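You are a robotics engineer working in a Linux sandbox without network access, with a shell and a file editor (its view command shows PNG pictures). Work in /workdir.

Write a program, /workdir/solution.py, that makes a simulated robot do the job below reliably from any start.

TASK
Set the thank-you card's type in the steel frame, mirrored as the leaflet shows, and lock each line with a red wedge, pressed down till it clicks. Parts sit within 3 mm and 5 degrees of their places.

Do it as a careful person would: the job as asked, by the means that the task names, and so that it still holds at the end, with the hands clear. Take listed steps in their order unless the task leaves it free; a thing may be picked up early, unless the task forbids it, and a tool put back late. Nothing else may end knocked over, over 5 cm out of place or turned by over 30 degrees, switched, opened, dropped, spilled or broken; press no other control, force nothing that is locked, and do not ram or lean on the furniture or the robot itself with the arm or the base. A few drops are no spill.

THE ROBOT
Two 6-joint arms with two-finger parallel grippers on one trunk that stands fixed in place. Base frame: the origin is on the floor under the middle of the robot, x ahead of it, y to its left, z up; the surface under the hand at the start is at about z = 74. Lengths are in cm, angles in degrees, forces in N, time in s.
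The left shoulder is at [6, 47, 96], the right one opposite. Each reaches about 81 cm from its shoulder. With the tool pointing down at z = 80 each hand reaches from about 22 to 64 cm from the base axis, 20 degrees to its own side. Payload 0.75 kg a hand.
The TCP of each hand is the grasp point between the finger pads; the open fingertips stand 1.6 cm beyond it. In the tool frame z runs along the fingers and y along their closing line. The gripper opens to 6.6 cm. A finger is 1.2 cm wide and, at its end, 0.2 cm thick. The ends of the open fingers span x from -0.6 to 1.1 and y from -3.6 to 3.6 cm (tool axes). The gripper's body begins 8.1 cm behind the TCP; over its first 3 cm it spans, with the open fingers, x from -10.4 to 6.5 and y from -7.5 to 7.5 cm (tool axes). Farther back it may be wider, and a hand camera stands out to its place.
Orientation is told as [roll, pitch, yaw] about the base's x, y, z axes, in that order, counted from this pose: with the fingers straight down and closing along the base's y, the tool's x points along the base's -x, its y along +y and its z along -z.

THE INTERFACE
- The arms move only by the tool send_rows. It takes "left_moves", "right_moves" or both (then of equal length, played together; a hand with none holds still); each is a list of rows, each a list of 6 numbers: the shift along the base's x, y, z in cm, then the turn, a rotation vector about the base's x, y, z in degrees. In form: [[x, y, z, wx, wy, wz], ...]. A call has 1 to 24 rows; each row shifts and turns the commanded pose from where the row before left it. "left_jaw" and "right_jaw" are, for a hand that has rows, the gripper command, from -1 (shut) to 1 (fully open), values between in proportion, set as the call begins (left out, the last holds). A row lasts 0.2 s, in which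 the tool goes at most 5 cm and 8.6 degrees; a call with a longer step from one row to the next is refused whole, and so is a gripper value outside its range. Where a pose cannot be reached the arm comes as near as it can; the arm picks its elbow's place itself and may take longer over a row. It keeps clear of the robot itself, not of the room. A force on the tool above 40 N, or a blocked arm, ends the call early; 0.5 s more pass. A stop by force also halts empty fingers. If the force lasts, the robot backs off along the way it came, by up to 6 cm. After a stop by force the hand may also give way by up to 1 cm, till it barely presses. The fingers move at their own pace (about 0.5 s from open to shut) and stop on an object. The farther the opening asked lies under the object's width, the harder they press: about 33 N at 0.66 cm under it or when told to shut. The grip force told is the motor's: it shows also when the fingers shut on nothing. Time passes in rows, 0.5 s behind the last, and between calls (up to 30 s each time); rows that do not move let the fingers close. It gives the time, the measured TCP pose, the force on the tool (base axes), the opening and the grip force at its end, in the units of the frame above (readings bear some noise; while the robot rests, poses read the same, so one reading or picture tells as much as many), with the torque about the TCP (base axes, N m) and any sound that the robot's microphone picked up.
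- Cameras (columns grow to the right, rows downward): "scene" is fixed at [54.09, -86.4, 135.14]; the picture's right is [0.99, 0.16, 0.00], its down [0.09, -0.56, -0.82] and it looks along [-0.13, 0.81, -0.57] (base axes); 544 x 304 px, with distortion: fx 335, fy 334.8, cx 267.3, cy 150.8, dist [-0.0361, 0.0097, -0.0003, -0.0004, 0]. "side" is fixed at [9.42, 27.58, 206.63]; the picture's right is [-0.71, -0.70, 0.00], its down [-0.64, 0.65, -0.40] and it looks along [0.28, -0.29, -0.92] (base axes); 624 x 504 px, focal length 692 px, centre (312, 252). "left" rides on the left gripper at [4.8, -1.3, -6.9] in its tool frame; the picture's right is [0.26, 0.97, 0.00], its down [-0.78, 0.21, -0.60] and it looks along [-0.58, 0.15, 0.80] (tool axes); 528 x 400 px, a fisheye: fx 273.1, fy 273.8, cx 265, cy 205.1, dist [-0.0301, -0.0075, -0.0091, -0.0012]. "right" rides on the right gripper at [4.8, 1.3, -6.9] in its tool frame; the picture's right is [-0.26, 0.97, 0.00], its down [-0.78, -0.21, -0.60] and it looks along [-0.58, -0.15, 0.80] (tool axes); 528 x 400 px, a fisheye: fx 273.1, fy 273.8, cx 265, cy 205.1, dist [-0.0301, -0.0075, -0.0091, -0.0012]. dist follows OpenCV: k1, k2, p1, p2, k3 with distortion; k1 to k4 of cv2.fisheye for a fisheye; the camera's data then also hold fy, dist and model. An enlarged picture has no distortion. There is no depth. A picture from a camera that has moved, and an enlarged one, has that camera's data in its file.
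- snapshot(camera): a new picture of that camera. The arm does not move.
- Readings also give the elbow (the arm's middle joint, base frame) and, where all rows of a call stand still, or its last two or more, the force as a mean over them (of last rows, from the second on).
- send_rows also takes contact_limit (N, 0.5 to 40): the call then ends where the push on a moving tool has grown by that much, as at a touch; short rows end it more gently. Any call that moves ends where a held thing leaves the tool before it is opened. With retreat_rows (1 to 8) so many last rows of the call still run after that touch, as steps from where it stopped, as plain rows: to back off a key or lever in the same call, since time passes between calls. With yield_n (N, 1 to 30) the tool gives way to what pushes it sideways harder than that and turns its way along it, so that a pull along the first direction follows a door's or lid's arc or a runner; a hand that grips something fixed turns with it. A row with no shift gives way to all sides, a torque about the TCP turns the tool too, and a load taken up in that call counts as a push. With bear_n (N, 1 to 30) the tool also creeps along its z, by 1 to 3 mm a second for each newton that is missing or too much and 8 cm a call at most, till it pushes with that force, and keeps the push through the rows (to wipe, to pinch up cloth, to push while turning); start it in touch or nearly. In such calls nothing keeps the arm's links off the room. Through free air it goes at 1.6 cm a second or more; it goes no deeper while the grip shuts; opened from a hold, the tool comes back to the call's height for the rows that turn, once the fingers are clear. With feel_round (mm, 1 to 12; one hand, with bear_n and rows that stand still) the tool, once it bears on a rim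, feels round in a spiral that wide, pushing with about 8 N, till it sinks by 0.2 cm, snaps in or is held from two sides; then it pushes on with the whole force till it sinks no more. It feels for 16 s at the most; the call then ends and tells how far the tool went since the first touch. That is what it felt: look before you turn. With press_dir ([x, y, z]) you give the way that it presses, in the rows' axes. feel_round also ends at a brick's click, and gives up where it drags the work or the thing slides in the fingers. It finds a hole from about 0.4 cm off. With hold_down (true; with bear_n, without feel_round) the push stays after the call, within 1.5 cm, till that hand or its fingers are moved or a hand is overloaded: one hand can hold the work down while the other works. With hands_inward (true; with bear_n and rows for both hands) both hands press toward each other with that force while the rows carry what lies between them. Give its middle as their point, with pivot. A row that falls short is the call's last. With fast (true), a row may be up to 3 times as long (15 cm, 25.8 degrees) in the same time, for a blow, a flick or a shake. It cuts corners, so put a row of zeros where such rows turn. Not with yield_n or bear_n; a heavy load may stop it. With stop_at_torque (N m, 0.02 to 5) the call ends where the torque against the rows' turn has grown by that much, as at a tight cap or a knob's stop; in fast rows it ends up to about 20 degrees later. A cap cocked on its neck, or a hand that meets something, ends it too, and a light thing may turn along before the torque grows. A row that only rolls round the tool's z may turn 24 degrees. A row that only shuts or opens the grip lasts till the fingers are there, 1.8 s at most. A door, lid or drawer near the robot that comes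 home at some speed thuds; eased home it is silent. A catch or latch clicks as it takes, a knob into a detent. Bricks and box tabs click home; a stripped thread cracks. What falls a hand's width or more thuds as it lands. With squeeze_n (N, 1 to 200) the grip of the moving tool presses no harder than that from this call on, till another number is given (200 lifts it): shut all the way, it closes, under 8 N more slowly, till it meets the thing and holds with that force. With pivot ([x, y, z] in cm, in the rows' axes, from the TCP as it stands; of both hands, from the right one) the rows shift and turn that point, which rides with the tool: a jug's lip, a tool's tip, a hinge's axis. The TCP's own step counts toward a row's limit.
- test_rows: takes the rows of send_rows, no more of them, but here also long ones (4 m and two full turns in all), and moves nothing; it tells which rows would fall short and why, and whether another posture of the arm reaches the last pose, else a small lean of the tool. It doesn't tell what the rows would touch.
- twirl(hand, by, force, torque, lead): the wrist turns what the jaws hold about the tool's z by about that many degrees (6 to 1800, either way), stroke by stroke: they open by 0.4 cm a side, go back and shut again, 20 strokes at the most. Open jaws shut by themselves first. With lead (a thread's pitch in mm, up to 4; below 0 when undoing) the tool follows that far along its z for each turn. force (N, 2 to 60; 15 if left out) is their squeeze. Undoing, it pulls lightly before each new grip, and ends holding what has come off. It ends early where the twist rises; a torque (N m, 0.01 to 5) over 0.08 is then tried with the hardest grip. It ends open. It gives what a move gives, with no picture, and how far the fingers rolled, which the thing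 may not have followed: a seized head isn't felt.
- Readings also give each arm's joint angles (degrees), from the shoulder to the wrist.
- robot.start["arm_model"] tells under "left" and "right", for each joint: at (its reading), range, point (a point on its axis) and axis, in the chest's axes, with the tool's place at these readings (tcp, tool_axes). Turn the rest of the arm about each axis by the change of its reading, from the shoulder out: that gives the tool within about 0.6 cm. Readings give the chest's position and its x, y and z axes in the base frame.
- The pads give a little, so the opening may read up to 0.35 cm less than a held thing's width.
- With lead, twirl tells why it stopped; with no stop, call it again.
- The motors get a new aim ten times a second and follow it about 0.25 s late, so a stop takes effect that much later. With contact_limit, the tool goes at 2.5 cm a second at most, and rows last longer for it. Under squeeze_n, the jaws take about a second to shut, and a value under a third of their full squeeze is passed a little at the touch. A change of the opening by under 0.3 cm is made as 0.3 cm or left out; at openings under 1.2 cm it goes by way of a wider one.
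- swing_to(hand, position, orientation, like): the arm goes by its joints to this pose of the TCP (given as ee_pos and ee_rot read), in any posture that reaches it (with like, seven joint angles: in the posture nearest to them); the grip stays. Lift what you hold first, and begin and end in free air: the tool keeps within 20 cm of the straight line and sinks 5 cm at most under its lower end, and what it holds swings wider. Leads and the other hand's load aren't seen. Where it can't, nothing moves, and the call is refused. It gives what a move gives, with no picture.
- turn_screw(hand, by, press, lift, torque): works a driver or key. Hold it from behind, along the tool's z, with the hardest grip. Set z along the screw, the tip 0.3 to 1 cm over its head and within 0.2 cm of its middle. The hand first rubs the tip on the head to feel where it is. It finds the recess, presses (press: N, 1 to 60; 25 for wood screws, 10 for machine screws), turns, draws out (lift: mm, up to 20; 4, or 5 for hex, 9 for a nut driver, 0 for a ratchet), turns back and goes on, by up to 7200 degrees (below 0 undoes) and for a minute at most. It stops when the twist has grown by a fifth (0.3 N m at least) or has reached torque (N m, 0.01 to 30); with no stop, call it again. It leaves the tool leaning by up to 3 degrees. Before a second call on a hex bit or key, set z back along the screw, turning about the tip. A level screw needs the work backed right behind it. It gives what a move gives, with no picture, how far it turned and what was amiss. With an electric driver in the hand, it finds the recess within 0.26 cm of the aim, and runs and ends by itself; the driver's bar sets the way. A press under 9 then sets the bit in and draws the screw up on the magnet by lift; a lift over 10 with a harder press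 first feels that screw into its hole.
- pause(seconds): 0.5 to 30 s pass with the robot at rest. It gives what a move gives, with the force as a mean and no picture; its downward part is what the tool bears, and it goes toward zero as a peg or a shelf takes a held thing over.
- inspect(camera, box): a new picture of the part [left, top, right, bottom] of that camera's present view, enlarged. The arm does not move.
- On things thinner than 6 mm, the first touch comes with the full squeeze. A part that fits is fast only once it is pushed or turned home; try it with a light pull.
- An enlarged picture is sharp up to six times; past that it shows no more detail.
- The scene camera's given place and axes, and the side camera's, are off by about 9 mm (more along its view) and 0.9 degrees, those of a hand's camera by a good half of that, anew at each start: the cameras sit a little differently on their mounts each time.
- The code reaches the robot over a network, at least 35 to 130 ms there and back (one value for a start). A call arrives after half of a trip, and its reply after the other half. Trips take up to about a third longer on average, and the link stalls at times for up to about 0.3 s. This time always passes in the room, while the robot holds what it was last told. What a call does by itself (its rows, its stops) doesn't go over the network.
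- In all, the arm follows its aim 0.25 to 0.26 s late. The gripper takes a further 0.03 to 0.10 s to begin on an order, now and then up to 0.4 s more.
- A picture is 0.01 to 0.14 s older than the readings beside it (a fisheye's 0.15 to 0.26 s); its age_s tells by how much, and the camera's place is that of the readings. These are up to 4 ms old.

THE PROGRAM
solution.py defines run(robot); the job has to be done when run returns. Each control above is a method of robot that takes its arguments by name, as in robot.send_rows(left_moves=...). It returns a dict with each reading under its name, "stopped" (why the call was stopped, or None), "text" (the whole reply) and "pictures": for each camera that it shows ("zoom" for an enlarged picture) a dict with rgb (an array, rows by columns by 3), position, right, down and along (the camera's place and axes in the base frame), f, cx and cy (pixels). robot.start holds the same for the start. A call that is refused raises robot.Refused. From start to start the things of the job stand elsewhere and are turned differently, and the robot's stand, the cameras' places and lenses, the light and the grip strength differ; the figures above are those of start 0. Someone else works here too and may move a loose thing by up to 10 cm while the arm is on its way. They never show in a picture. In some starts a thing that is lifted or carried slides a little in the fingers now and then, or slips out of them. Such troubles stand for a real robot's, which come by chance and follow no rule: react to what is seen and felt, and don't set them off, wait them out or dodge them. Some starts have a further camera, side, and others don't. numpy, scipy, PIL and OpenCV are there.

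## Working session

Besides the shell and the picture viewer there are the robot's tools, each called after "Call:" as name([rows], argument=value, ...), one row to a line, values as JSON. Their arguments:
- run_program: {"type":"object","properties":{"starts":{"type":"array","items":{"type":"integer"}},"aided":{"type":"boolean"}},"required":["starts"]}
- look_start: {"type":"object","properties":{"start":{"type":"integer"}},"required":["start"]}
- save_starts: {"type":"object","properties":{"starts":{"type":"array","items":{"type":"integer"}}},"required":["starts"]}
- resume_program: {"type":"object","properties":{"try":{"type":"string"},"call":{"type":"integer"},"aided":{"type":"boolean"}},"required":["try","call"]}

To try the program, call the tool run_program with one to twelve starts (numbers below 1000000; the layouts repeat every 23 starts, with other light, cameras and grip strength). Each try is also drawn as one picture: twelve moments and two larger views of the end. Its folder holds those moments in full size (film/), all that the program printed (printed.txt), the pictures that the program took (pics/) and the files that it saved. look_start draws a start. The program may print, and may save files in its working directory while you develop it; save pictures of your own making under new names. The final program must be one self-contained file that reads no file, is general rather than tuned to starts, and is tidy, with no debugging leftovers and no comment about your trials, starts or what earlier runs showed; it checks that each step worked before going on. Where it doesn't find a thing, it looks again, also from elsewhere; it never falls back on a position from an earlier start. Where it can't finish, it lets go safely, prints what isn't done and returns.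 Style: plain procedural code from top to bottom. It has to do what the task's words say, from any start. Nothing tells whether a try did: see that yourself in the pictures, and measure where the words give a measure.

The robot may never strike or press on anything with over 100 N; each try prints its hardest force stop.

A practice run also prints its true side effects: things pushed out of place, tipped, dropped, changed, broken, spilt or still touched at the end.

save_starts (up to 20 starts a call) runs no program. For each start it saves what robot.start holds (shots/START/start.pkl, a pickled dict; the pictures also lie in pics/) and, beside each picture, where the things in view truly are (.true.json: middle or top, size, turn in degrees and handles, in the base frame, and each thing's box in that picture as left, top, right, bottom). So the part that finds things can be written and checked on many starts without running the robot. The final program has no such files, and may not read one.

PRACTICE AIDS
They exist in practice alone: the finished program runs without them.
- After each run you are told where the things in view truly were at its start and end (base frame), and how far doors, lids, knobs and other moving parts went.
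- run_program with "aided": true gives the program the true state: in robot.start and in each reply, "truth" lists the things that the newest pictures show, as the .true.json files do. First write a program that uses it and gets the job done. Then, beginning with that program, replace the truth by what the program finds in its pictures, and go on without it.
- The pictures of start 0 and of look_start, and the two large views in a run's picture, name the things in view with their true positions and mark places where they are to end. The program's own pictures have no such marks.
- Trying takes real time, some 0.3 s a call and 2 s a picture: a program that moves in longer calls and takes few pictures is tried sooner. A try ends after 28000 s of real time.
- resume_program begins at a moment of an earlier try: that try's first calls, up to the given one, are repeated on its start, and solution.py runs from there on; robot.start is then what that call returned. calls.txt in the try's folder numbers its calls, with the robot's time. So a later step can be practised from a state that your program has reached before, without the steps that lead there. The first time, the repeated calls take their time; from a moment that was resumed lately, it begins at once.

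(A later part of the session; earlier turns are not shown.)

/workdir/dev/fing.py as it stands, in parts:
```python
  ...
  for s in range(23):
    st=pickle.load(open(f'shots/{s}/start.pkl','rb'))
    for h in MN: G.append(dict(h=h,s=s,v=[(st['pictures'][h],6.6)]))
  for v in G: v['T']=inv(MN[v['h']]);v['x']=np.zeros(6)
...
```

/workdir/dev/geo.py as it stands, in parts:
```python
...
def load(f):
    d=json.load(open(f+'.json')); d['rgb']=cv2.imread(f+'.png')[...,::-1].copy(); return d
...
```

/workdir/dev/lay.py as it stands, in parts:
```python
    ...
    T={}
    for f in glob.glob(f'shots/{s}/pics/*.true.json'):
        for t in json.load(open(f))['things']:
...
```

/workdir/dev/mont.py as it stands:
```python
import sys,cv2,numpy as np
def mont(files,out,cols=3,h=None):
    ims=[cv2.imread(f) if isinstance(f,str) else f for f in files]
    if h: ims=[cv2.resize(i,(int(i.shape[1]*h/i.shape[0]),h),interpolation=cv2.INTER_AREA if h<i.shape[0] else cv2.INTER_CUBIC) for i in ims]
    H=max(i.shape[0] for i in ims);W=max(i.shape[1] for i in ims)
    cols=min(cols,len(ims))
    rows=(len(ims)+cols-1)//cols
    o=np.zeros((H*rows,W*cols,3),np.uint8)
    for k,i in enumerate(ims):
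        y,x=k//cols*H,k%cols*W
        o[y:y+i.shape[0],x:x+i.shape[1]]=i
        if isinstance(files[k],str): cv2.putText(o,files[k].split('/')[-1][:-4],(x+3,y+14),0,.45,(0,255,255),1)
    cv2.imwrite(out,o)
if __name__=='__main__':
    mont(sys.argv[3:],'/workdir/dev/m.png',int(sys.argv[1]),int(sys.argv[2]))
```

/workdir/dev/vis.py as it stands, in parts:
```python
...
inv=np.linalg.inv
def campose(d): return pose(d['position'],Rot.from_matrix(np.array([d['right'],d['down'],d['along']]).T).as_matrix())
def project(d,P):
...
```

```bash
mkdir -p /workdir/src; cd /workdir/src; cat > 1_geometry.py <<'EOF'
"""Sets the type of the thank-you card in the printing frame and locks each line with a wedge.

The hand cameras are the only eyes: every thing is found by fitting the outline of its shape to
their pictures. Lengths are in cm, angles in degrees, and a pose is a 4 x 4 matrix.
"""
import itertools

import cv2
import numpy as np
from numpy.linalg import inv, norm
from scipy.optimize import least_squares
from scipy.spatial.transform import Rotation

# ------------------------------------------------------------------------------ the job

TABLE = 74.0

# A part's axes: x along the line of type, y to the head of its glyph, z up from its foot.
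PART_LENGTH = 3.6
BLOCK_HEIGHT, FACE_HEIGHT = 2.0, 2.3
WEDGE_HEIGHT, WEDGE_FOOT, WEDGE_TAPER = 2.8, 1.5, 1.4
WIDTH = {"T": 2.6, "H": 3.0, "A": 3.1, "N": 2.9, "K": 2.8, "flower": 3.0, "Y": 2.8, "O": 3.0,
         "U": 2.7, "heart": 3.0, "L": 2.4, "E": 2.5, "wedge 1": 2.2, "wedge 2": 2.2}
WEDGES = ("wedge 1", "wedge 2")
SYMMETRIC = ("H", "N", "O", "flower") + WEDGES

# The frame's axes: x along the slots to where the lines begin, y to the handle, z up from its foot.
FRAME_LENGTH, FRAME_DEPTH, FRAME_HEIGHT, FLOOR, RAIL = 20.0, 12.56, 1.6, 0.8, 1.6
SLOT_LENGTH, SLOT_WIDTH = 16.8, 3.68
LINES = {2.84: ("T", "H", "A", "N", "K", "wedge 1"),
         -2.84: ("flower", "Y", "O", "U", "heart", "wedge 2")}

# The mirrored glyphs as seen from above: strokes by their points, and discs as (x, y, radius).
STROKE = 0.24
ARC = np.radians(np.arange(0, 361, 20))
STROKES = {
    "T": [[(-.8, 1.2), (.8, 1.2)], [(0, 1.2), (0, -1.2)]],
    "H": [[(-1, 1.2), (-1, -1.2)], [(1, 1.2), (1, -1.2)], [(-1, 0), (1, 0)]],
    "A": [[(-1.05, -1.2), (0, 1.2), (1.05, -1.2)], [(-.7, -.48), (.7, -.48)]],
    "N": [[(-.95, 1.2), (-.95, -1.2), (.95, 1.2), (.95, -1.2)]],
    "K": [[(.9, 1.2), (.9, -1.2)], [(-.9, 1.2), (.9, -.25)], [(.3, .2), (-.9, -1.2)]],
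    "Y": [[(-.9, 1.2), (0, -.05), (.9, 1.2)], [(0, -.05), (0, -1.2)]],
    "O": [[(np.cos(a), 1.2 * np.sin(a)) for a in ARC]],
    "U": [[(.85, 1.2), *((.85 * np.cos(a), -.35 - .85 * np.sin(a)) for a in ARC[:10]), (-.85, 1.2)]],
    "L": [[(.7, 1.2), (.7, -1.2), (-.7, -1.2)]],
    "E": [[(-.75, 1.2), (.75, 1.2), (.75, -1.2), (-.75, -1.2)], [(.75, 0), (-.45, 0)]],
}
DISCS = {
    "flower": [(0, 0, .3), *((.87 * np.cos(a), .87 * np.sin(a), .38) for a in ARC[::3])],
    "heart": [(side * .53 * t, -1.25 + 1.73 * t, .62 * t) for side in (-1, 1) for t in np.linspace(.05, 1, 30)],
}

# ------------------------------------------------------------------------------ poses


def pose(shift=(0, 0, 0), turn=(0, 0, 0)):
    """The pose with this position and rotation vector."""
    result = np.eye(4)
    result[:3, :3] = cv2.Rodrigues(np.radians(turn, dtype=float))[0]
    result[:3, 3] = shift
    return result


def spin(x=0.0, y=0.0, z=0.0):
    return pose(turn=(x, y, z))


def apply(matrix, points):
    return np.asarray(points) @ matrix[:3, :3].T + matrix[:3, 3]


def difference(new, old):
    """The shift and the rotation vector, both in the outer axes, that lead from old to new."""
    turn = Rotation.from_matrix(new[:3, :3] @ old[:3, :3].T).as_rotvec(degrees=True)
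    return np.r_[new[:3, 3] - old[:3, 3], turn]


def moved(old, step):
    """The inverse of difference."""
    result = pose(turn=step[3:]) @ old
    result[:3, 3] = old[:3, 3] + step[:3]
    return result


def raised(old, height):
    return pose((0, 0, height)) @ old


def heading(matrix):
    return np.degrees(np.arctan2(matrix[1, 0] - matrix[0, 1], matrix[0, 0] + matrix[1, 1]))


def lean(matrix):
    return np.degrees(np.arccos(np.clip(matrix[2, 2], -1, 1)))


def distance(a, b):
    """How far two poses lie apart as seen from above."""
    return norm(a[:2, 3] - b[:2, 3])


def on_table(x, y, yaw=0.0):
    return pose((x, y, TABLE), (0, 0, yaw))


EOF
cat > 2_shapes.py <<'EOF'
# ------------------------------------------------------------------------------ shapes
# A shape is a table of points on its edges. Each row holds the point, the edge's direction, the
# normals of the two faces that meet there, and the mix of colours in which the shape stands out.

WARM, DARK, STEEL, RED = range(4)
MIXES = np.float32([[1, -.6, -.4], [-.5, -.5, 0], [0, -1.5, .7], [.8, -1.2, .4]])


def loft(lower, upper, mix, hollow=False, step=0.25):
    """The edges of the convex body, or hollow, between two rings of corners."""
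    lower, upper = np.array(lower, float), np.array(upper, float)
    middle = np.r_[lower, upper].mean(0)

    def normal(a, b, c):
        n = np.cross(b - a, c - a)
        return n / norm(n) * np.sign(n @ (a - middle))

    sides = [normal(lower[i - 1], lower[i], upper[i]) * (-1 if hollow else 1) for i in range(len(lower))]
    edges = [(ring[i - 1], ring[i], normal(*ring[:3]), side)
             for ring in (lower, upper) for i, side in enumerate(sides)]
    if not hollow:
        edges += [(lower[i - 1], upper[i - 1], sides[i - 1], side) for i, side in enumerate(sides)]
    rows = []
    for a, b, first, second in edges:
        count = max(1, round(norm(b - a) / step))
        for t in (np.arange(count) + .5) / count:
            rows.append([*(a + t * (b - a)), *(b - a) / norm(b - a), *first, *second, mix])
    return np.array(rows)


def rectangle(width, length, z, x=0.0, y=0.0):
    return [(x + i * width / 2, y + j * length / 2, z) for i, j in ((-1, -1), (1, -1), (1, 1), (-1, 1))]


def glyph_picture(name):
    """The glyph at 100 pixels to the cm, with y growing downward."""
    picture = np.zeros((501, 501), np.uint8)
    for line in STROKES.get(name, ()):
        cv2.polylines(picture, [np.int32(np.round(np.array(line) * 100 + 250))], False, 1, round(200 * STROKE))
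    for x, y, radius in DISCS.get(name, ()):
        cv2.circle(picture, (round(100 * x + 250), round(100 * y + 250)), round(100 * radius), 1, -1)
    return picture


def glyph_edges(name):
    picture = glyph_picture(name)
    soft = cv2.GaussianBlur(np.float32(picture), (0, 0), 3)
    down, across = np.gradient(soft)
    rows = []
    for contour in cv2.findContours(picture, cv2.RETR_LIST, cv2.CHAIN_APPROX_NONE)[0]:
        for u, v in contour[::25, 0]:
            out = -np.array([across[v, u], down[v, u], 0]) / (np.hypot(across[v, u], down[v, u]) + 1e-9)
            rows.append([u / 100 - 2.5, v / 100 - 2.5, FACE_HEIGHT, -out[1], out[0], 0, 0, 0, 1,
                         *(out / 100 - (0, 0, 1)), RED if name == "heart" else DARK])
    return np.array(rows)


def part_corners(name):
    """The part's two end faces."""
    half, foot = WIDTH[name] / 2, WEDGE_FOOT / 2
    profile = [(half, 0), (half, BLOCK_HEIGHT)]
    if name in WEDGES:
        profile = [(foot, 0), (half, WEDGE_TAPER), (half, WEDGE_HEIGHT)]
    profile += [(-x, z) for x, z in profile[::-1]]
    return [[(x, side * PART_LENGTH / 2, z) for x, z in profile] for side in (-1, 1)]


def finger_corners(opening, side, z):
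    """A finger's cross-section in the tool's axes; its tip is at z = 1.6."""
    back = 1.6 - z
    thickness = .18 + .335 * back
    return rectangle(1 + .555 * back, thickness, z, .15 - .075 * back,
                     side * (opening / 2 + .097 * back + thickness / 2))


SHAPES = {name: loft(*part_corners(name), RED) if name in WEDGES
          else np.r_[loft(*part_corners(name), WARM), glyph_edges(name)] for name in WIDTH}
FRAME_SHAPE = np.concatenate(
    [loft(*(rectangle(FRAME_LENGTH, FRAME_DEPTH, z) for z in (FLOOR, FRAME_HEIGHT)), STEEL, step=.4)]
    + [loft(*(rectangle(SLOT_LENGTH, SLOT_WIDTH, z, y=y) for z in (FLOOR, FRAME_HEIGHT)), STEEL, True, .4)
       for y in LINES])

EOF
cat > 3_vision.py <<'EOF'
# ------------------------------------------------------------------------------ fitting outlines
# A view is a hand camera's picture, with "camera" (its pose), "mixes" and "hidden" added.


def project(view, points):
    """The fisheye's pixels for points in the camera's axes."""
    off_axis = np.hypot(points[..., 0], points[..., 1]) + 1e-9
    angle = np.minimum(np.arctan2(off_axis, points[..., 2]), 1.25)
    scale = angle * np.polyval([*view["dist"][::-1], 1], angle ** 2) / off_axis
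    return points[..., :2] * scale[..., None] * (view["f"], view["fy"]) + (view["cx"], view["cy"])


def pixels(view, points):
    return project(view, apply(inv(view["camera"]), points))


def sample(image, where, outside=0):
    where = np.float32(where)
    return cv2.remap(image, where[..., 0], where[..., 1], cv2.INTER_LINEAR, borderValue=outside)


def cover(view, corners, margin=3):
    """The pixels that a convex body takes up."""
    ends = np.reshape(corners, (-1, 3))
    points = np.concatenate([(1 - t) * ends[:, None] + t * ends for t in (0, .25, .5)]).reshape(-1, 3)
    hull = cv2.convexHull(np.int32(np.round(pixels(view, points))))
    mask = cv2.fillConvexPoly(np.zeros(view["rgb"].shape[:2], np.uint8), hull, 1)
    return cv2.dilate(mask, np.ones((2 * margin + 1,) * 2, np.uint8)) > 0


def outline(view, shape, where, hidden):
    """The shape's rows on its visible outline: their points, pixels, outward directions in the
    picture, and how many pixels each goes outward for a shift of the point."""
    camera = view["camera"]
    points = apply(where, shape[:, :3])
    rays = (points - camera[:3, 3]) @ where[:3, :3]
    rows = np.flatnonzero(((shape[:, 6:9] * rays).sum(1) < 0) != ((shape[:, 9:12] * rays).sum(1) < 0))
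    nudged = pixels(view, points[rows, None] + 1e-3 * np.r_[np.zeros((1, 3)), np.eye(3)])
    spots, slopes = nudged[:, 0], (nudged[:, 1:] - nudged[:, :1]) * 1e3
    along = np.einsum("ni,nij->nj", shape[rows, 3:6] @ where[:3, :3].T, slopes)
    outward = along[:, ::-1] * (1, -1) / (norm(along, axis=1, keepdims=True) + 1e-9)
    gain = np.einsum("nij,nj->ni", slopes, outward)
    sign = np.sign((gain * ((shape[rows, 6:9] + shape[rows, 9:12]) @ where[:3, :3].T)).sum(1, keepdims=True))
    u, v = np.clip(np.round(spots).astype(int), 0, np.array(hidden.shape[::-1]) - 1).T
    seen = ~hidden[v, u]
    return rows[seen], points[rows][seen], spots[seen], (outward * sign)[seen], (gain * sign)[seen]


def nearest_edges(view, spots, outward, mix, reach):
    """How far outward of each spot the best edge lies, and how strong it is."""
    steps = np.arange(-reach - 1.5, reach + 1.6, .5)
    each = np.arange(len(spots))
    profile = sample(view["mixes"], spots[:, None] + steps[:, None] * outward[:, None])[each, :, mix]
    drop, steps = profile[:, :-4] - profile[:, 4:], steps[3:-3]
    before, here, after = drop[:, :-2], drop[:, 1:-1], drop[:, 2:]
    peaks = here * ((here >= before) & (here >= after))
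    best = np.argmax(np.minimum(peaks, 25 + peaks / 4) * (1 - .5 * (steps / reach) ** 2), 1)
    before, here, after = before[each, best], here[each, best], after[each, best]
    shift = .25 * (before - after) / np.minimum(before - 2 * here + after, -1e-6)
    return steps[best] + np.clip(shift, -.5, .5), peaks[each, best]


def fit(view, shape, guess, doubt, hidden=None, reaches=(8, 6, 4, 3, 2, 2)):
    """The pose near the guess at which the shape's outline lies on the picture's edges, and the
    share of the outline that does. doubt tells how far each of the six figures may be off."""
    hidden = view["hidden"] if hidden is None else hidden
    stiffness = np.diag(4 / np.square(doubt))
    where = guess
    for reach in reaches:
        rows, points, spots, outward, gain = outline(view, shape, where, hidden)
        if len(rows) < 20:
            return guess, 0.0
        offsets, strength = nearest_edges(view, spots, outward, shape[rows, 12].astype(int), reach)
        slopes = np.c_[gain, np.radians(np.cross(points - where[:3, 3], gain))]
        strayed, step = difference(where, guess), np.zeros(6)
        for spread in (.6, .4, .3, .3):
            weight = np.clip((strength - 3) / 15, 0, 1) / (1 + ((offsets - slopes @ step) / (spread * reach)) ** 2) ** 2
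            step = np.linalg.solve(slopes.T @ (slopes * weight[:, None]) + stiffness,
                                   slopes.T @ (weight * offsets) - stiffness @ strayed)
        where = moved(where, step)
    return where, np.mean((strength > 5) / (1 + ((offsets - slopes @ step) / 1.1) ** 4))


def best_fit(view, shape, guesses, doubt, enough=.85, **options):
    """The best fit from several guesses; the first that is good enough ends the search."""
    best = None, -1
    for guess in guesses:
        best = max(best, fit(view, shape, guess, doubt, **options), key=lambda result: result[1])
        if best[1] >= enough:
            break
    return best


def around(guess, *choices):
    """The guess moved by every mix of these choices for the six figures, the nearest first."""
    steps = sorted(itertools.product(*choices, *[(0,)] * (6 - len(choices))), key=np.count_nonzero)
    return [moved(guess, np.array(step, float)) for step in steps]


# ------------------------------------------------------------------------------ finding things

CELL = 0.2
GRID = np.stack(np.meshgrid(np.arange(18, 84, CELL), np.arange(-64, 52, CELL), indexing="ij"), -1)
STANDING = (2, 2, .6, .2, .2, 20)


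def ramp(values, low, high):
    return np.clip((values - low) / (high - low), 0, 1)


def colour_maps(view):
    """How much each pixel looks like wood, a wedge, the table and steel."""
    red, green, blue = np.moveaxis(view["rgb"], 2, 0)
    warmth = (red - green) / (red + 20)
    greenness = (green - np.maximum(red, blue)) / (green + 20)
    return np.stack([ramp(red - blue, 18, 45) * ramp(warmth, .02, .1) * ramp(warmth, .46, .36),
                     ramp(warmth, .36, .46),
                     ramp(greenness, .03, .06) * ramp(green - blue, 6, 14),
                     ramp(green, 115, 85) * ramp(np.abs(red - blue) + np.abs(green - blue), 45, 25)], -1)


def from_above(view, image, height, limit=50):
    """The image laid on the grid at this height over the table; unseen cells are not numbers."""
    points = np.dstack([GRID, np.full(GRID.shape[:2], TABLE + height)])
    rays = points - view["camera"][:3, 3]
    where = pixels(view, points)
    result = sample(image, where)
    steep = -rays[..., 2] > norm(rays[..., :2], axis=2) / np.tan(np.radians(limit))
    result[(sample(np.float32(view["hidden"]), where, 1) > 0) | ~steep] = np.nan
    return result


def stencil(picture, yaw, scale, size):
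    """A picture with that many pixels to the cm, turned by yaw and laid on grid cells."""
    offsets = (np.arange(size) - size // 2) * CELL
    points = np.stack(np.meshgrid(offsets, offsets, indexing="ij"), -1) @ spin(z=yaw)[:2, :2]
    soft = cv2.GaussianBlur(np.float32(picture), (0, 0), scale * CELL / 2.5)
    return sample(soft, points * scale + len(picture) // 2)


def block_stencils():
    """For each block and yaw, weights that add its top's bare wood and take away its glyph."""
    labels, weights = [], []
    for name in (name for name in WIDTH if name not in WEDGES):
        glyph = glyph_picture(name)[::4, ::4][:125, :125]
        top = np.zeros_like(glyph)
        half = round(12.5 * WIDTH[name]) - 1
        top[19:106, 62 - half:63 + half] = 1
        for yaw in range(0, 180 if name in SYMMETRIC else 360, 10):
            wood, ink = stencil(top & ~glyph, yaw, 25, 23), stencil(glyph, yaw, 25, 23)
            labels.append((name, yaw))
            weights.append((wood / wood.sum() - ink / ink.sum()).ravel())
    return labels, np.array(weights)


STENCIL_LABELS, STENCILS = block_stencils()


def find_blocks(view, colours):
    """The upright blocks in view, as (score, name, pose)."""
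    wood = from_above(view, np.ascontiguousarray(colours[..., 0]), FACE_HEIGHT - .05)
    whole = cv2.erode(np.uint8(~np.isnan(wood)), np.ones((15, 15), np.uint8), borderValue=0) > 0
    wood = np.nan_to_num(wood)
    cells = np.argwhere(whole & (cv2.blur(wood, (15, 15)) > .25))
    windows = np.lib.stride_tricks.sliding_window_view(np.pad(wood, 11), (23, 23))
    scores = windows[cells[:, 0], cells[:, 1]].reshape(len(cells), 23 * 23) @ STENCILS.T
    found = []
    while len(cells) and scores.max() > .35:
        near = norm(cells - cells[scores.max(1).argmax()], axis=1) * CELL
        local, tried = scores[near < .9], {}
        for index in np.argsort(-local.max(0))[:12]:
            name, yaw = STENCIL_LABELS[index]
            if len(tried) < 4 and not any(name == other and abs((yaw - at + 180) % 360 - 180) < 25 for other, at in tried):
                spot = GRID[tuple(cells[near < .9][local[:, index].argmax()])]
                where, share = fit(view, SHAPES[name], on_table(*spot, yaw), STANDING, reaches=(4, 3, 3, 2, 2))
                tried[name, yaw] = share, local[:, index].max(), name, where
        share, match, name, where = max(tried.values(), key=lambda entry: entry[0] + entry[1])
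        if share > .65:
            found.append((share + match, name, where))
        cells, scores = cells[near > 2], scores[near > 2]
    return found


def find_wedges(view, colours):
    """The upright wedges in view, as (score, pose)."""
    red = from_above(view, np.ascontiguousarray(colours[..., 1]), WEDGE_HEIGHT / 2)
    count, _, stats, middles = cv2.connectedComponentsWithStats(np.uint8(np.nan_to_num(red) > .5))
    found = []
    for area, (j, i) in zip(stats[1:, 4] * CELL ** 2, middles[1:]):
        if 5.5 < area < 28:
            guesses = [on_table(*GRID[round(i), round(j)], yaw) for yaw in range(0, 180, 20)]
            where, share = best_fit(view, SHAPES[WEDGES[0]], guesses, STANDING, enough=.95)
            if share > .75:
                found.append((share, where))
    return found


EOF
cd ..; cat > dev/lib.py <<'EOF'
import glob,pickle,sys,time,json
sys.path.insert(0,'/workdir/dev')
from mont import mont
for _f in sorted(glob.glob('/workdir/src/[0-9]*.py')): exec(compile(open(_f).read(),_f,'exec'))
np.set_printoptions(precision=2,suppress=True,linewidth=200)
def draw(view,items,z=2,crop=None):
    im=cv2.resize(np.uint8(np.clip(view['rgb'],0,255))[...,::-1],None,fx=z,fy=z,interpolation=cv2.INTER_CUBIC)
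    for it in items:
        shape,where=it[:2];hidden=it[2] if len(it)>2 else view['hidden']
        rows,P,uv,n,g=outline(view,shape,where,hidden)
        if len(rows):
            off,st=nearest_edges(view,uv,n,shape[rows,12].astype(int),2)
            for u,o,s in zip(uv,off,st): cv2.circle(im,tuple(np.round(((u+.5)*z-.5)*8).astype(int)),8,(0,255,255) if abs(o)<1.1 and s>5 else (255,0,255),-1,cv2.LINE_AA,3)
    return im if crop is None else im[int(crop[1]*z):int(crop[3]*z),int(crop[0]*z):int(crop[2]*z)]
EOF
cat > /tmp/t.py <<'EOF'
exec(open('/workdir/dev/lib.py').read())
def campose(d):
    T=np.eye(4);T[:3,3]=d['position'];T[:3,:3]=Rotation.from_matrix(np.array([d['right'],d['down'],d['along']]).T).as_matrix();return T
def mk(d,gain):
    v=dict(d);v['rgb']=np.float32(d['rgb']*gain);v['mixes']=cv2.GaussianBlur(v['rgb']@MIXES.T,(0,0),.7);v['camera']=campose(d)
    y,x=np.indices(v['rgb'].shape[:2]);v['hidden']=(np.hypot(x-d['cx'],y-d['cy'])>255)|(x<4)|(y<4)|(x>523)|(y>395);return v
ims=[]
for s in range(23):
  st=pickle.load(open(f'shots/{s}/start.pkl','rb'))
  for h in('left','right'):
    d=st['pictures'][h];v=mk(d,(140,155,125)/np.median(d['rgb'][20:130,120:400],(0,1)))
    T=pose(st[h+'_ee_pos'])@np.r_[np.c_[Rotation.from_euler('xyz',st[h+'_ee_rot'],degrees=True).as_matrix(),[0,0,0]],[[0,0,0,1]]]@spin(y=180)
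    M=inv(T)@v['camera'];C=v['camera'];v['camera']=M
    F=np.concatenate([loft(finger_corners(6.6,k,1.6),finger_corners(6.6,k,-2.4),DARK,step=.15) for k in(1,-1)]);F=F[F[:,2]>-2.3]
    t=time.time();G=[pose(M[:3,:3]@g[:3,3]) for g in around(np.eye(4),(0,.6,-.6),(0,.6,-.6),(0,1.3,-1.3))]
    w,sc=best_fit(v,F,G,(1,1,1,.25,.25,.25),reaches=(16,12,8,6,4,3,2,2));t1=time.time()-t
    v['camera']=inv(w)@M
    for k in(1,-1): v['hidden']|=cover(v,[finger_corners(6.6,k,z) for z in(1.6,-4.5)])
    v['camera']=T@inv(w)@M;t=time.time();col=colour_maps(v);B=find_blocks(v,col);W=find_wedges(v,col)
    tr={t['name'].replace('letter ','').replace(' block','').lower():t for f in glob.glob(f'shots/{s}/pics/*.true.json') for t in json.load(open(f))['things']}
    print(s,h[0],'%.2f %.1fs'%(sc,t1),M[:3,:3].T@w[:3,3],'%.1fs'%(time.time()-t),*['%s %.2f d%.1f a%.0f|'%(n,q,norm(p[:2,3]-tr[n.lower()]['centre'][:2]) if n.lower() in tr else -1,(heading(p)-tr[n.lower()]['yaw']+90)%(180 if n in SYMMETRIC else 360)-90 if n.lower() in tr else 0) for q,n,p in B],*['w %.2f'%q for q,p in W])
    if s in(3,4):
        ims.append(draw(v,[(SHAPES[n],p) for q,n,p in B]+[(SHAPES['wedge 1'],p) for q,p in W],1.3));c=np.uint8(255*col[...,[0,2,1]]);c=np.maximum(c,np.uint8(110*col[...,3:]));c[v['hidden']]//=3;ims.append(cv2.resize(c,None,fx=1.3,fy=1.3))
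mont(ims,'dev/m.png',4)
EOF
python3 /tmp/t.py
```

```text
0 l 0.94 0.0s [-0.51 -0.18 -0.84] 0.3s heart 1.36 d56.0 a149| L 1.39 d53.2 a169| w 0.93 w 0.86
0 r 0.93 0.0s [-0.08 -0.11  0.55] 0.4s w 0.99
1 l 0.95 0.0s [-0.18 -0.02 -0.67] 0.2s
1 r 0.94 0.0s [-0.21 -0.28  0.28] 0.5s heart 1.64 d2.4 a1| L 1.24 d2.3 a4| w 0.98
2 l 0.99 0.0s [ 0.15 -0.4   0.76] 0.5s heart 1.54 d2.6 a0| heart 1.33 d42.0 a-63| L 1.40 d53.9 a166| w 0.94 w 0.96
2 r 0.89 0.0s [0.19 0.05 0.33] 0.3s heart 1.60 d1.0 a-1| w 0.97
3 l 0.97 0.0s [ 0.06 -0.62  0.5 ] 0.4s heart 1.31 d49.4 a73| L 1.42 d54.8 a164| L 1.06 d46.4 a80| L 1.17 d41.4 a149| w 0.97
3 r 0.83 0.1s [ 0.08 -0.14  0.95] 0.3s heart 1.48 d2.1 a-8| L 1.28 d2.6 a-6| w 0.97
4 l 0.77 0.1s [ 0.16  0.3  -0.22] 0.3s flower 1.46 d2.4 a1| L 1.23 d53.6 a167| w 0.98 w 0.99
4 r 0.95 0.0s [ 0.49 -0.78  0.14] 0.3s heart 1.53 d0.4 a-6| T 1.29 d0.7 a-3| w 0.99
5 l 0.99 0.0s [ 0.2  -0.49 -0.42] 0.4s flower 1.42 d3.1 a0|
5 r 0.91 0.0s [-0.61 -0.44  0.52] 0.5s L 1.32 d7.9 a149| L 1.33 d0.7 a1| w 0.98
6 l 0.99 0.0s [ 0.33 -0.84 -0.39] 0.4s heart 1.34 d62.4 a80| L 1.27 d56.8 a169| w 0.99 w 1.00
6 r 0.96 0.0s [ 0.56 -0.46 -0.04] 0.5s L 1.24 d43.9 a192| L 1.29 d2.0 a6| w 0.98
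7 l 0.97 0.0s [-0.55  0.3  -0.42] 0.4s heart 1.39 d56.8 a69| L 1.23 d56.6 a164| L 1.24 d56.6 a166| w 0.95 w 0.96
7 r 0.86 0.0s [-0.51 -0.27 -0.23] 0.3s heart 1.55 d0.8 a1| L 1.18 d1.3 a9| w 1.00
8 l 0.96 0.0s [-0.45 -0.16  0.24] 0.5s heart 1.61 d4.6 a-7| w 0.84 w 1.00
8 r 0.97 0.0s [-0.17 -0.78  0.08] 0.3s heart 1.69 d1.0 a6|
9 l 0.98 0.0s [-0.45 -0.02  0.39] 0.3s L 1.28 d52.9 a170| w 0.78
9 r 0.92 0.0s [-0.33 -0.61 -1.6 ] 0.3s L 1.19 d3.7 a1| w 0.94
10 l 1.00 0.0s [ 0.01 -0.27 -0.41] 0.4s flower 1.45 d1.1 a2| w 0.85
10 r 0.88 0.0s [-0.09 -0.29  0.07] 0.5s heart 1.62 d3.2 a1| w 0.96
11 l 0.97 0.0s [-0.18 -0.35  0.47] 0.3s heart 1.25 d59.4 a53| L 1.31 d43.4 a159| w 0.98 w 0.95
11 r 0.93 0.0s [-0.09  0.07  0.21] 0.2s heart 1.74 d0.9 a-0| w 0.91
12 l 1.00 0.0s [-0.4  -0.15 -0.39] 0.3s
12 r 0.98 0.0s [0.51 0.16 0.05] 0.4s w 0.96
13 l 0.97 0.0s [-0.33 -0.59  0.51] 0.3s heart 1.35 d46.3 a118| L 1.40 d56.4 a168| w 0.76 w 0.80
13 r 0.87 0.0s [-0.02 -0.24 -1.39] 0.6s heart 1.65 d2.6 a1| L 1.30 d3.7 a1| w 0.98
14 l 0.81 0.1s [-0.28  0.18 -0.4 ] 0.3s w 0.92
14 r 0.94 0.0s [ 0.34 -0.14 -0.54] 0.2s w 0.98
15 l 0.96 0.0s [-0.04 -0.32 -0.5 ] 0.3s heart 1.38 d47.8 a51| L 1.35 d57.4 a169| w 0.91 w 0.99
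15 r 0.81 0.1s [-0.36  0.26  0.96] 0.3s heart 1.58 d1.0 a-3| L 1.34 d42.1 a161| L 1.29 d1.3 a-3| w 0.98
16 l 0.72 0.1s [-0.05  0.55 -0.03] 0.3s heart 1.33 d60.5 a97| L 1.46 d53.7 a167| L 1.28 d43.2 a137| w 0.96 w 0.96
16 r 0.92 0.0s [-0.05 -0.23 -0.21] 0.5s w 1.00
17 l 0.97 0.0s [-0.29 -0.04  0.28] 0.4s heart 1.34 d52.6 a96| L 1.36 d54.5 a168| L 1.25 d39.0 a26| w 0.91
17 r 0.96 0.0s [-0.53  0.06  0.7 ] 0.7s heart 1.45 d1.8 a1| L 1.33 d49.9 a172| w 0.97
18 l 0.98 0.0s [ 0.21 -0.35  0.34] 0.3s heart 1.41 d52.3 a127| w 0.96 w 1.00
18 r 0.92 0.0s [ 0.22  0.27 -1.22] 0.6s heart 1.60 d1.4 a-1| L 1.13 d13.0 a133| L 1.21 d1.7 a-3| L 1.17 d1.8 a-1| w 0.99
19 l 0.97 0.0s [ 0.5  -0.36 -1.44] 0.3s heart 1.38 d55.2 a-62| L 1.25 d54.6 a167| w 0.97 w 1.00
19 r 0.91 0.0s [ 0.44 -0.29  0.78] 0.3s heart 1.71 d0.9 a-1| w 0.90
20 l 0.87 0.0s [ 0.13 -0.41 -0.81] 0.4s heart 1.38 d59.1 a145| L 1.38 d53.4 a162| w 0.95 w 0.78
20 r 0.92 0.0s [0.41 0.27 0.71] 0.3s heart 1.75 d2.4 a4| L 1.24 d40.8 a176| L 1.31 d1.1 a3| w 0.95
21 l 0.94 0.0s [ 0.34 -0.01 -0.23] 0.3s heart 1.26 d58.7 a107| L 1.39 d56.0 a163| L 1.29 d44.2 a152| w 0.95
21 r 0.93 0.0s [-0.26  0.52  0.88] 0.5s heart 1.66 d0.7 a-2| T 1.33 d0.8 a-0| w 0.99
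22 l 0.97 0.0s [-0.1  -0.32 -0.21] 0.3s heart 1.36 d45.9 a114| w 0.81
22 r 0.89 0.0s [-0.11 -0.29 -0.78] 0.4s heart 1.60 d3.6 a-3| L 1.18 d4.4 a-4| w 0.99
```

View /workdir/dev/m.png

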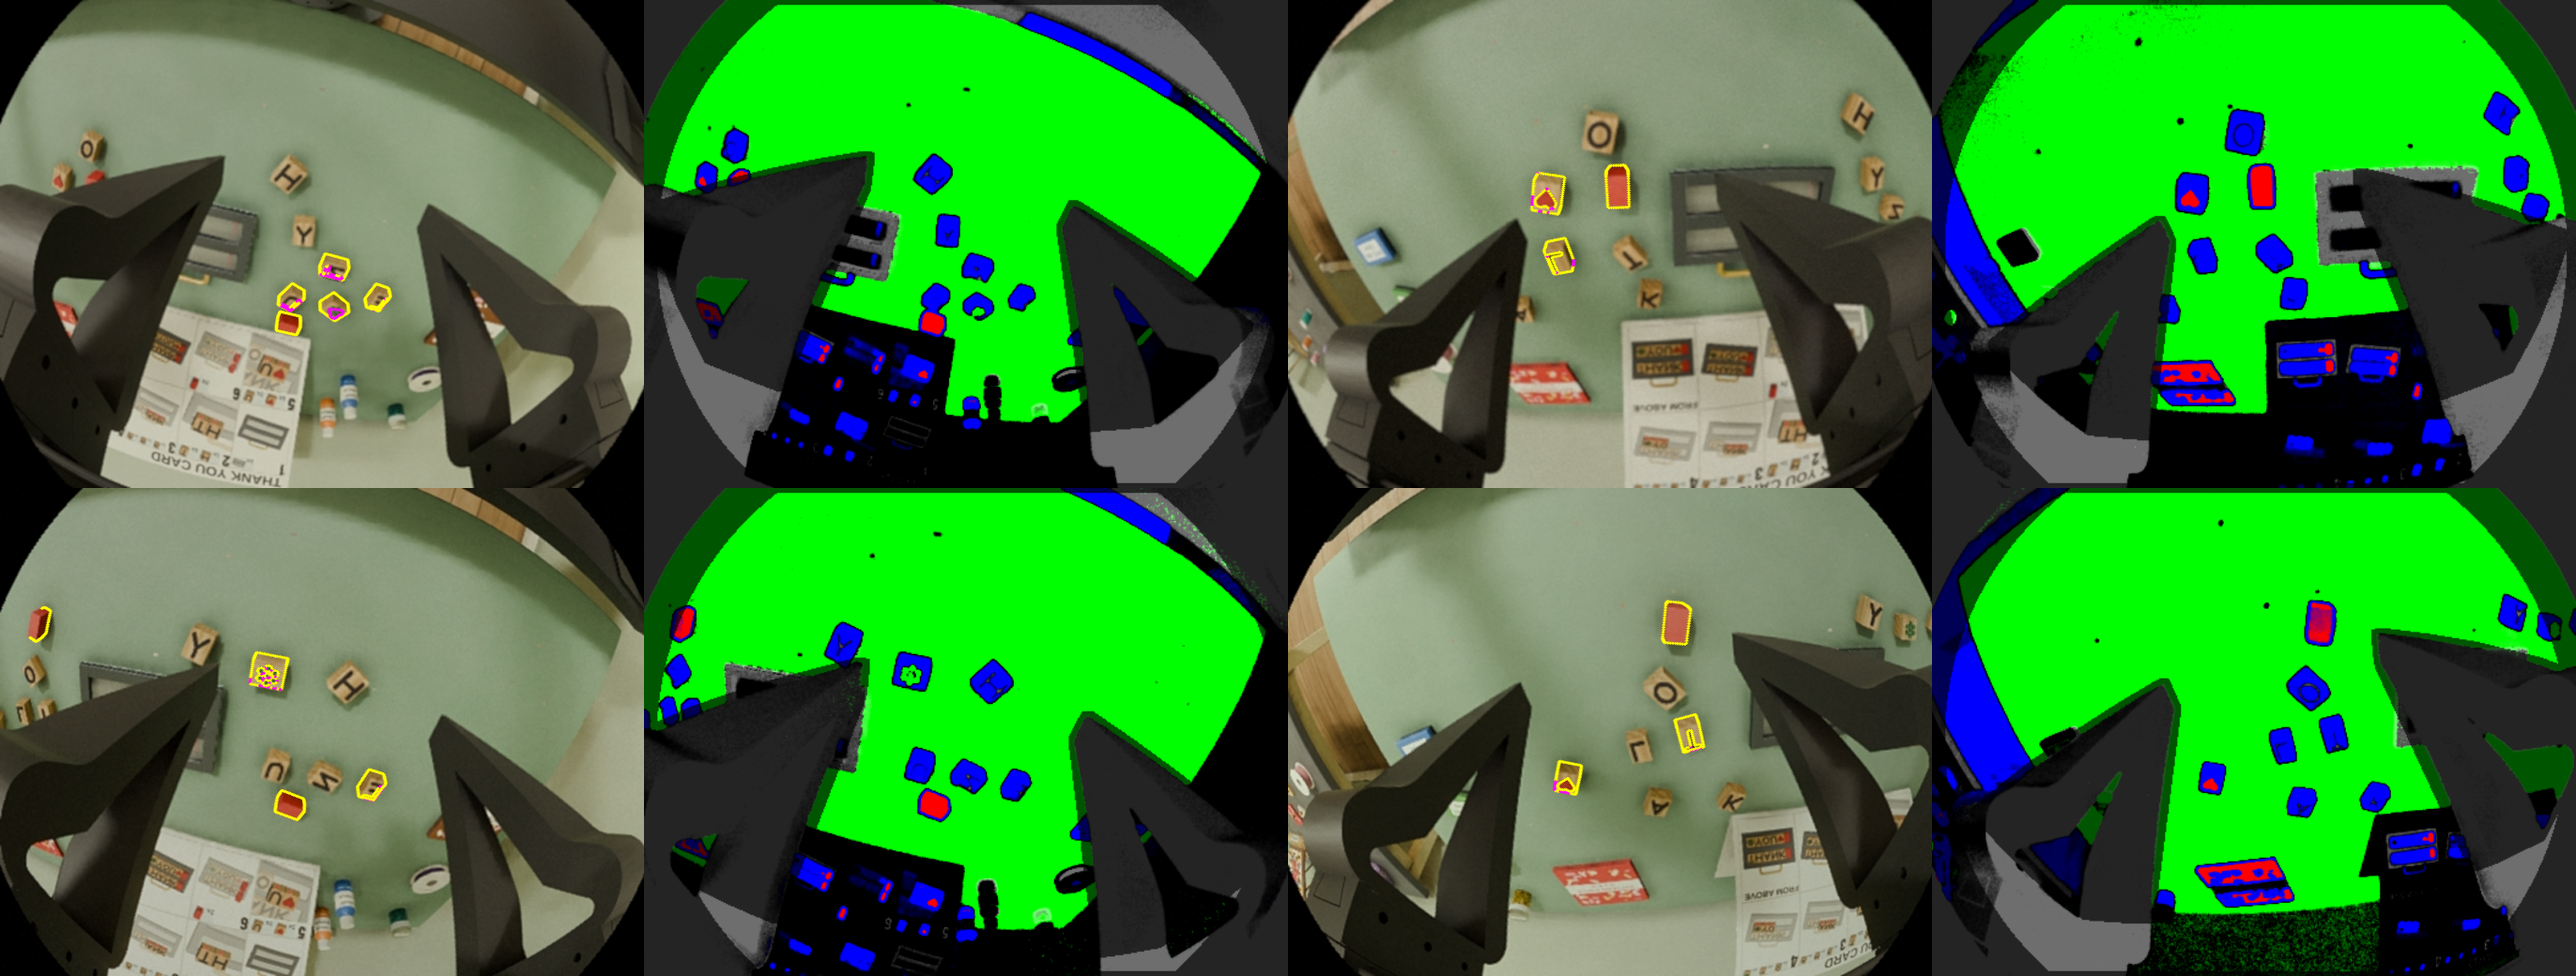

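```bash
cd /workdir; python3 - <<'EOF'
s=open('src/3_vision.py').read()
a=s.index('def block_stencils');b=s.index('    found = []\n    while len(cells)')
s=s[:a]+'''def block_stencils():
    """For each block and yaw, the cells of its top and the pattern of bare wood on them."""
    labels, tops, patterns = [], [], []
    for name in (name for name in WIDTH if name not in WEDGES):
        glyph = glyph_picture(name)[2::4, 2::4]
        face = np.zeros_like(glyph)
        half = round(12.5 * WIDTH[name]) - 2
        face[20:105, 62 - half:63 + half] = 1
        for yaw in range(0, 180 if name in SYMMETRIC else 360, 10):
            top, wood = stencil(face, yaw, 25, 23).ravel(), 1 - stencil(glyph, yaw, 25, 23).ravel()
            top /= top.sum()
            wood -= top @ wood
            labels.append((name, yaw))
            tops.append(top)
            patterns.append(top * wood / np.sqrt(top @ wood ** 2))
    return labels, np.array(tops).T, np.array(patterns).T


STENCIL_LABELS, STENCIL_TOPS, STENCIL_PATTERNS = block_stencils()


def find_blocks(view, colours):
    """The upright blocks in view, as (score, name, pose)."""
    light = np.minimum(.8 * view["rgb"][..., 0], view["rgb"][..., 1]) * (.3 + .7 * colours[..., 0])
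    above = from_above(view, np.dstack([colours[..., 0], light]), FACE_HEIGHT - .05)
    whole = cv2.erode(np.uint8(~np.isnan(above[..., 0])), np.ones((15, 15), np.uint8), borderValue=0) > 0
    above = np.nan_to_num(above)
    cells = np.argwhere(whole & (cv2.blur(above[..., 0], (13, 13)) > .3))
    windows = np.lib.stride_tricks.sliding_window_view(np.pad(above[..., 1], 11), (23, 23))
    windows = windows[cells[:, 0], cells[:, 1]].reshape(len(cells), 23 * 23)
    spread = np.sqrt(np.maximum(windows ** 2 @ STENCIL_TOPS - (windows @ STENCIL_TOPS) ** 2, 100))
    scores = windows @ STENCIL_PATTERNS / spread
'''+s[b:]
s=s.replace('scores.max() > .35','scores.max() > .62')
open('src/3_vision.py','w').write(s)
EOF
python3 /tmp/t.py | cut -d']' -f2-
```

```text
 0.2s Y 1.86 d2.3 a3| H 1.72 d2.6 a1| flower 1.59 d3.1 a0| U 1.68 d2.6 a3| N 1.62 d2.9 a-1| w 0.93 w 0.86
 0.2s Y 1.74 d3.5 a5| T 1.61 d3.8 a1| U 1.63 d4.2 a-0| O 1.64 d2.4 a2| K 1.54 d4.6 a2| L 1.45 d4.2 a1| w 0.99
 0.1s H 1.79 d0.7 a5| U 1.77 d0.9 a5| Y 1.78 d1.4 a4| N 1.69 d0.2 a6|
 0.3s heart 1.82 d2.4 a1| O 1.75 d1.3 a4| L 1.57 d2.2 a4| T 1.65 d1.9 a3| Y 1.71 d0.6 a4| U 1.62 d1.1 a4| w 0.98
 0.2s heart 1.72 d2.6 a1| Y 1.77 d1.2 a-2| U 1.75 d1.4 a-3| N 1.73 d1.2 a-3| heart 1.44 d42.0 a-63| H 1.59 d1.8 a-2| w 0.94 w 0.96
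 0.1s heart 1.71 d1.0 a-1| K 1.83 d1.4 a-1| O 1.68 d0.9 a-2| L 1.68 d1.3 a-2| T 1.45 d1.2 a-0| w 0.97
 0.2s H 1.70 d0.2 a-1| heart 1.40 d49.4 a73| Y 1.67 d0.2 a-3| U 1.53 d0.9 a-2| N 1.54 d0.6 a-3| w 0.97
 0.2s heart 1.67 d2.1 a-8| O 1.70 d1.3 a-6| Y 1.62 d3.3 a-6| H 1.60 d3.0 a-9| T 1.61 d1.8 a-9| K 1.61 d2.5 a-6| w 0.97
 0.2s H 1.76 d2.5 a-1| U 1.69 d3.1 a-3| flower 1.54 d2.3 a1| N 1.62 d3.1 a-2| E 1.52 d3.0 a-1| w 0.98 w 0.99
 0.2s heart 1.76 d0.4 a-6| O 1.75 d0.8 a-4| A 1.70 d0.7 a-3| L 1.72 d0.3 a-4| Y 1.69 d2.7 a0| T 1.64 d0.7 a-5| w 0.99
 0.2s U 1.71 d2.8 a-1| Y 1.80 d2.0 a-2| N 1.70 d2.8 a-2| H 1.67 d2.5 a-1| flower 1.49 d3.1 a0| E 1.45 d3.4 a-2|
 0.2s Y 1.81 d0.7 a-1| O 1.82 d0.4 a-1| L 1.69 d0.8 a-5| T 1.72 d0.6 a-0| H 1.68 d0.8 a-2| K 1.67 d0.8 a-1| A 1.57 d1.3 a-0| w 0.98
 0.2s Y 1.84 d0.7 a4| U 1.77 d1.3 a3| H 1.77 d0.3 a4| flower 1.56 d1.6 a4| N 1.65 d1.1 a3| E 1.66 d1.4 a4| w 0.99 w 1.00
 0.2s O 1.81 d1.6 a3| T 1.75 d1.5 a2| A 1.73 d2.5 a2| K 1.72 d2.1 a2| L 1.64 d2.0 a3| Y 1.62 d0.3 a4| w 0.98
 0.2s Y 1.85 d1.1 a-2| U 1.72 d1.0 a-1| flower 1.58 d1.1 a-1| H 1.71 d1.2 a-2| N 1.70 d1.2 a-2| E 1.58 d1.4 a-1| w 0.95 w 0.96
 0.2s T 1.80 d0.9 a3| heart 1.71 d0.8 a2| O 1.65 d1.0 a-1| H 1.63 d1.3 a2| K 1.58 d1.4 a1| L 1.59 d1.3 a1| w 1.00
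 0.2s H 1.87 d1.5 a-10| heart 1.77 d4.6 a-7| U 1.79 d3.3 a-12| Y 1.79 d1.1 a-10| O 1.68 d3.4 a-9| w 0.84 w 1.00
 0.1s heart 1.83 d1.0 a6| A 1.74 d2.6 a4| T 1.76 d1.2 a5| L 1.66 d1.9 a3| O 1.63 d0.9 a6|
 0.2s H 1.68 d3.3 a4| Y 1.70 d3.3 a3| w 0.78
 0.1s T 1.66 d2.8 a-1| L 1.62 d3.6 a0| H 1.62 d2.8 a-1| w 0.94
 0.2s Y 1.87 d1.0 a2| H 1.79 d0.7 a2| N 1.76 d0.8 a1| U 1.79 d1.3 a2| flower 1.60 d1.1 a2| O 1.57 d1.8 a3| w 0.85
 0.2s heart 1.76 d3.2 a1| O 1.80 d3.2 a3| Y 1.64 d5.5 a3| K 1.71 d4.2 a3| T 1.66 d3.8 a2| A 1.60 d4.5 a4| L 1.64 d3.8 a1| w 0.96
 0.2s Y 1.75 d1.8 a-0| N 1.68 d1.8 a-0| heart 1.37 d59.4 a55| H 1.47 d2.2 a1| w 0.98 w 0.95
 0.1s heart 1.86 d0.9 a-0| A 1.83 d1.2 a-0| O 1.78 d1.0 a0| L 1.77 d1.0 a-1| w 0.91
 0.2s H 1.74 d2.2 a-0| Y 1.65 d2.3 a2|
 0.2s T 1.64 d3.0 a-1| H 1.69 d1.4 a1| w 0.96
 0.2s Y 1.72 d1.1 a2| heart 1.47 d46.3 a-62| H 1.67 d1.3 a1| U 1.55 d1.7 a1| w 0.76 w 0.80
 0.2s heart 1.82 d2.6 a1| O 1.79 d2.8 a1| Y 1.76 d2.2 a2| K 1.60 d4.2 a1| L 1.51 d3.6 a-0| H 1.51 d2.1 a6| w 0.98
 0.2s Y 1.72 d2.4 a1| H 1.51 d3.0 a1| U 1.46 d2.9 a3| w 0.92
 0.1s O 1.76 d1.0 a-2| T 1.70 d0.9 a-3| L 1.61 d1.3 a-5| w 0.98
 0.2s N 1.78 d1.3 a1| H 1.77 d1.3 a1| Y 1.80 d1.6 a1| heart 1.47 d47.8 a51| U 1.71 d1.8 a2| E 1.59 d2.0 a1| w 0.91 w 0.99
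 0.2s heart 1.71 d1.0 a-3| T 1.71 d1.0 a-3| Y 1.69 d1.3 a0| O 1.62 d1.3 a-1| K 1.62 d1.3 a-3| U 1.52 d1.0 a0| L 1.61 d1.4 a-4| w 0.98
 0.2s Y 1.85 d1.6 a2| H 1.68 d1.7 a1| N 1.68 d1.8 a0| heart 1.42 d60.5 a97| O 1.58 d2.6 a5| U 1.62 d1.6 a1| w 0.96 w 0.96
 0.2s K 1.80 d2.1 a-4| T 1.78 d1.7 a-2| L 1.74 d1.3 a-4| O 1.81 d1.1 a-3| A 1.76 d1.6 a-3| Y 1.76 d1.9 a-0| H 1.64 d2.3 a-1| w 1.00
 0.2s H 1.81 d1.2 a1| U 1.67 d1.2 a1| flower 1.57 d1.1 a2| O 1.65 d2.5 a4| E 1.61 d1.0 a1| w 0.91
 0.2s heart 1.67 d1.8 a1| T 1.45 d2.3 a4| Y 1.61 d2.1 a5| w 0.97
 0.1s N 1.90 d0.8 a0| U 1.79 d0.9 a2| flower 1.67 d0.7 a1| w 0.96 w 1.00
 0.2s heart 1.75 d1.4 a-1| Y 1.86 d1.8 a1| O 1.80 d1.2 a-2| N 1.79 d1.9 a-3| A 1.79 d1.6 a-1| T 1.69 d2.2 a-1| L 1.61 d1.7 a-3| w 0.99
 0.2s H 1.78 d1.3 a1| U 1.75 d1.0 a0| N 1.74 d1.1 a1| flower 1.61 d1.0 a2| E 1.62 d0.9 a2| w 0.97 w 1.00
 0.1s heart 1.82 d0.9 a-0| A 1.83 d0.9 a0| L 1.81 d0.6 a2| O 1.79 d0.4 a1| w 0.90
 0.2s H 1.80 d1.0 a-4| Y 1.81 d1.4 a-4| N 1.74 d1.7 a-5| U 1.73 d2.2 a-4| flower 1.54 d2.5 a-5| E 1.63 d2.3 a-3| w 0.95 w 0.78
 0.2s heart 1.86 d2.4 a4| T 1.80 d1.4 a3| O 1.62 d1.3 a3| L 1.64 d1.0 a1| K 1.65 d2.0 a4| Y 1.49 d3.8 a1| w 0.95
 0.2s N 1.78 d1.5 a-2| H 1.70 d1.7 a-1| Y 1.58 d1.8 a-0| heart 1.40 d58.7 a107| w 0.95
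 0.2s heart 1.80 d0.7 a-2| O 1.85 d0.8 a-1| A 1.82 d0.5 a-2| Y 1.79 d1.4 a1| L 1.71 d0.6 a-3| T 1.74 d0.8 a-0| w 0.99
 0.2s H 1.71 d1.2 a3| N 1.75 d1.1 a3| Y 1.73 d0.8 a3| U 1.74 d0.9 a3| flower 1.56 d0.1 a4| E 1.61 d0.2 a2| w 0.81
 0.2s heart 1.76 d3.6 a-3| Y 1.68 d3.5 a-1| T 1.73 d3.6 a0| O 1.65 d3.5 a-1| K 1.35 d4.9 a-6| w 0.99
```

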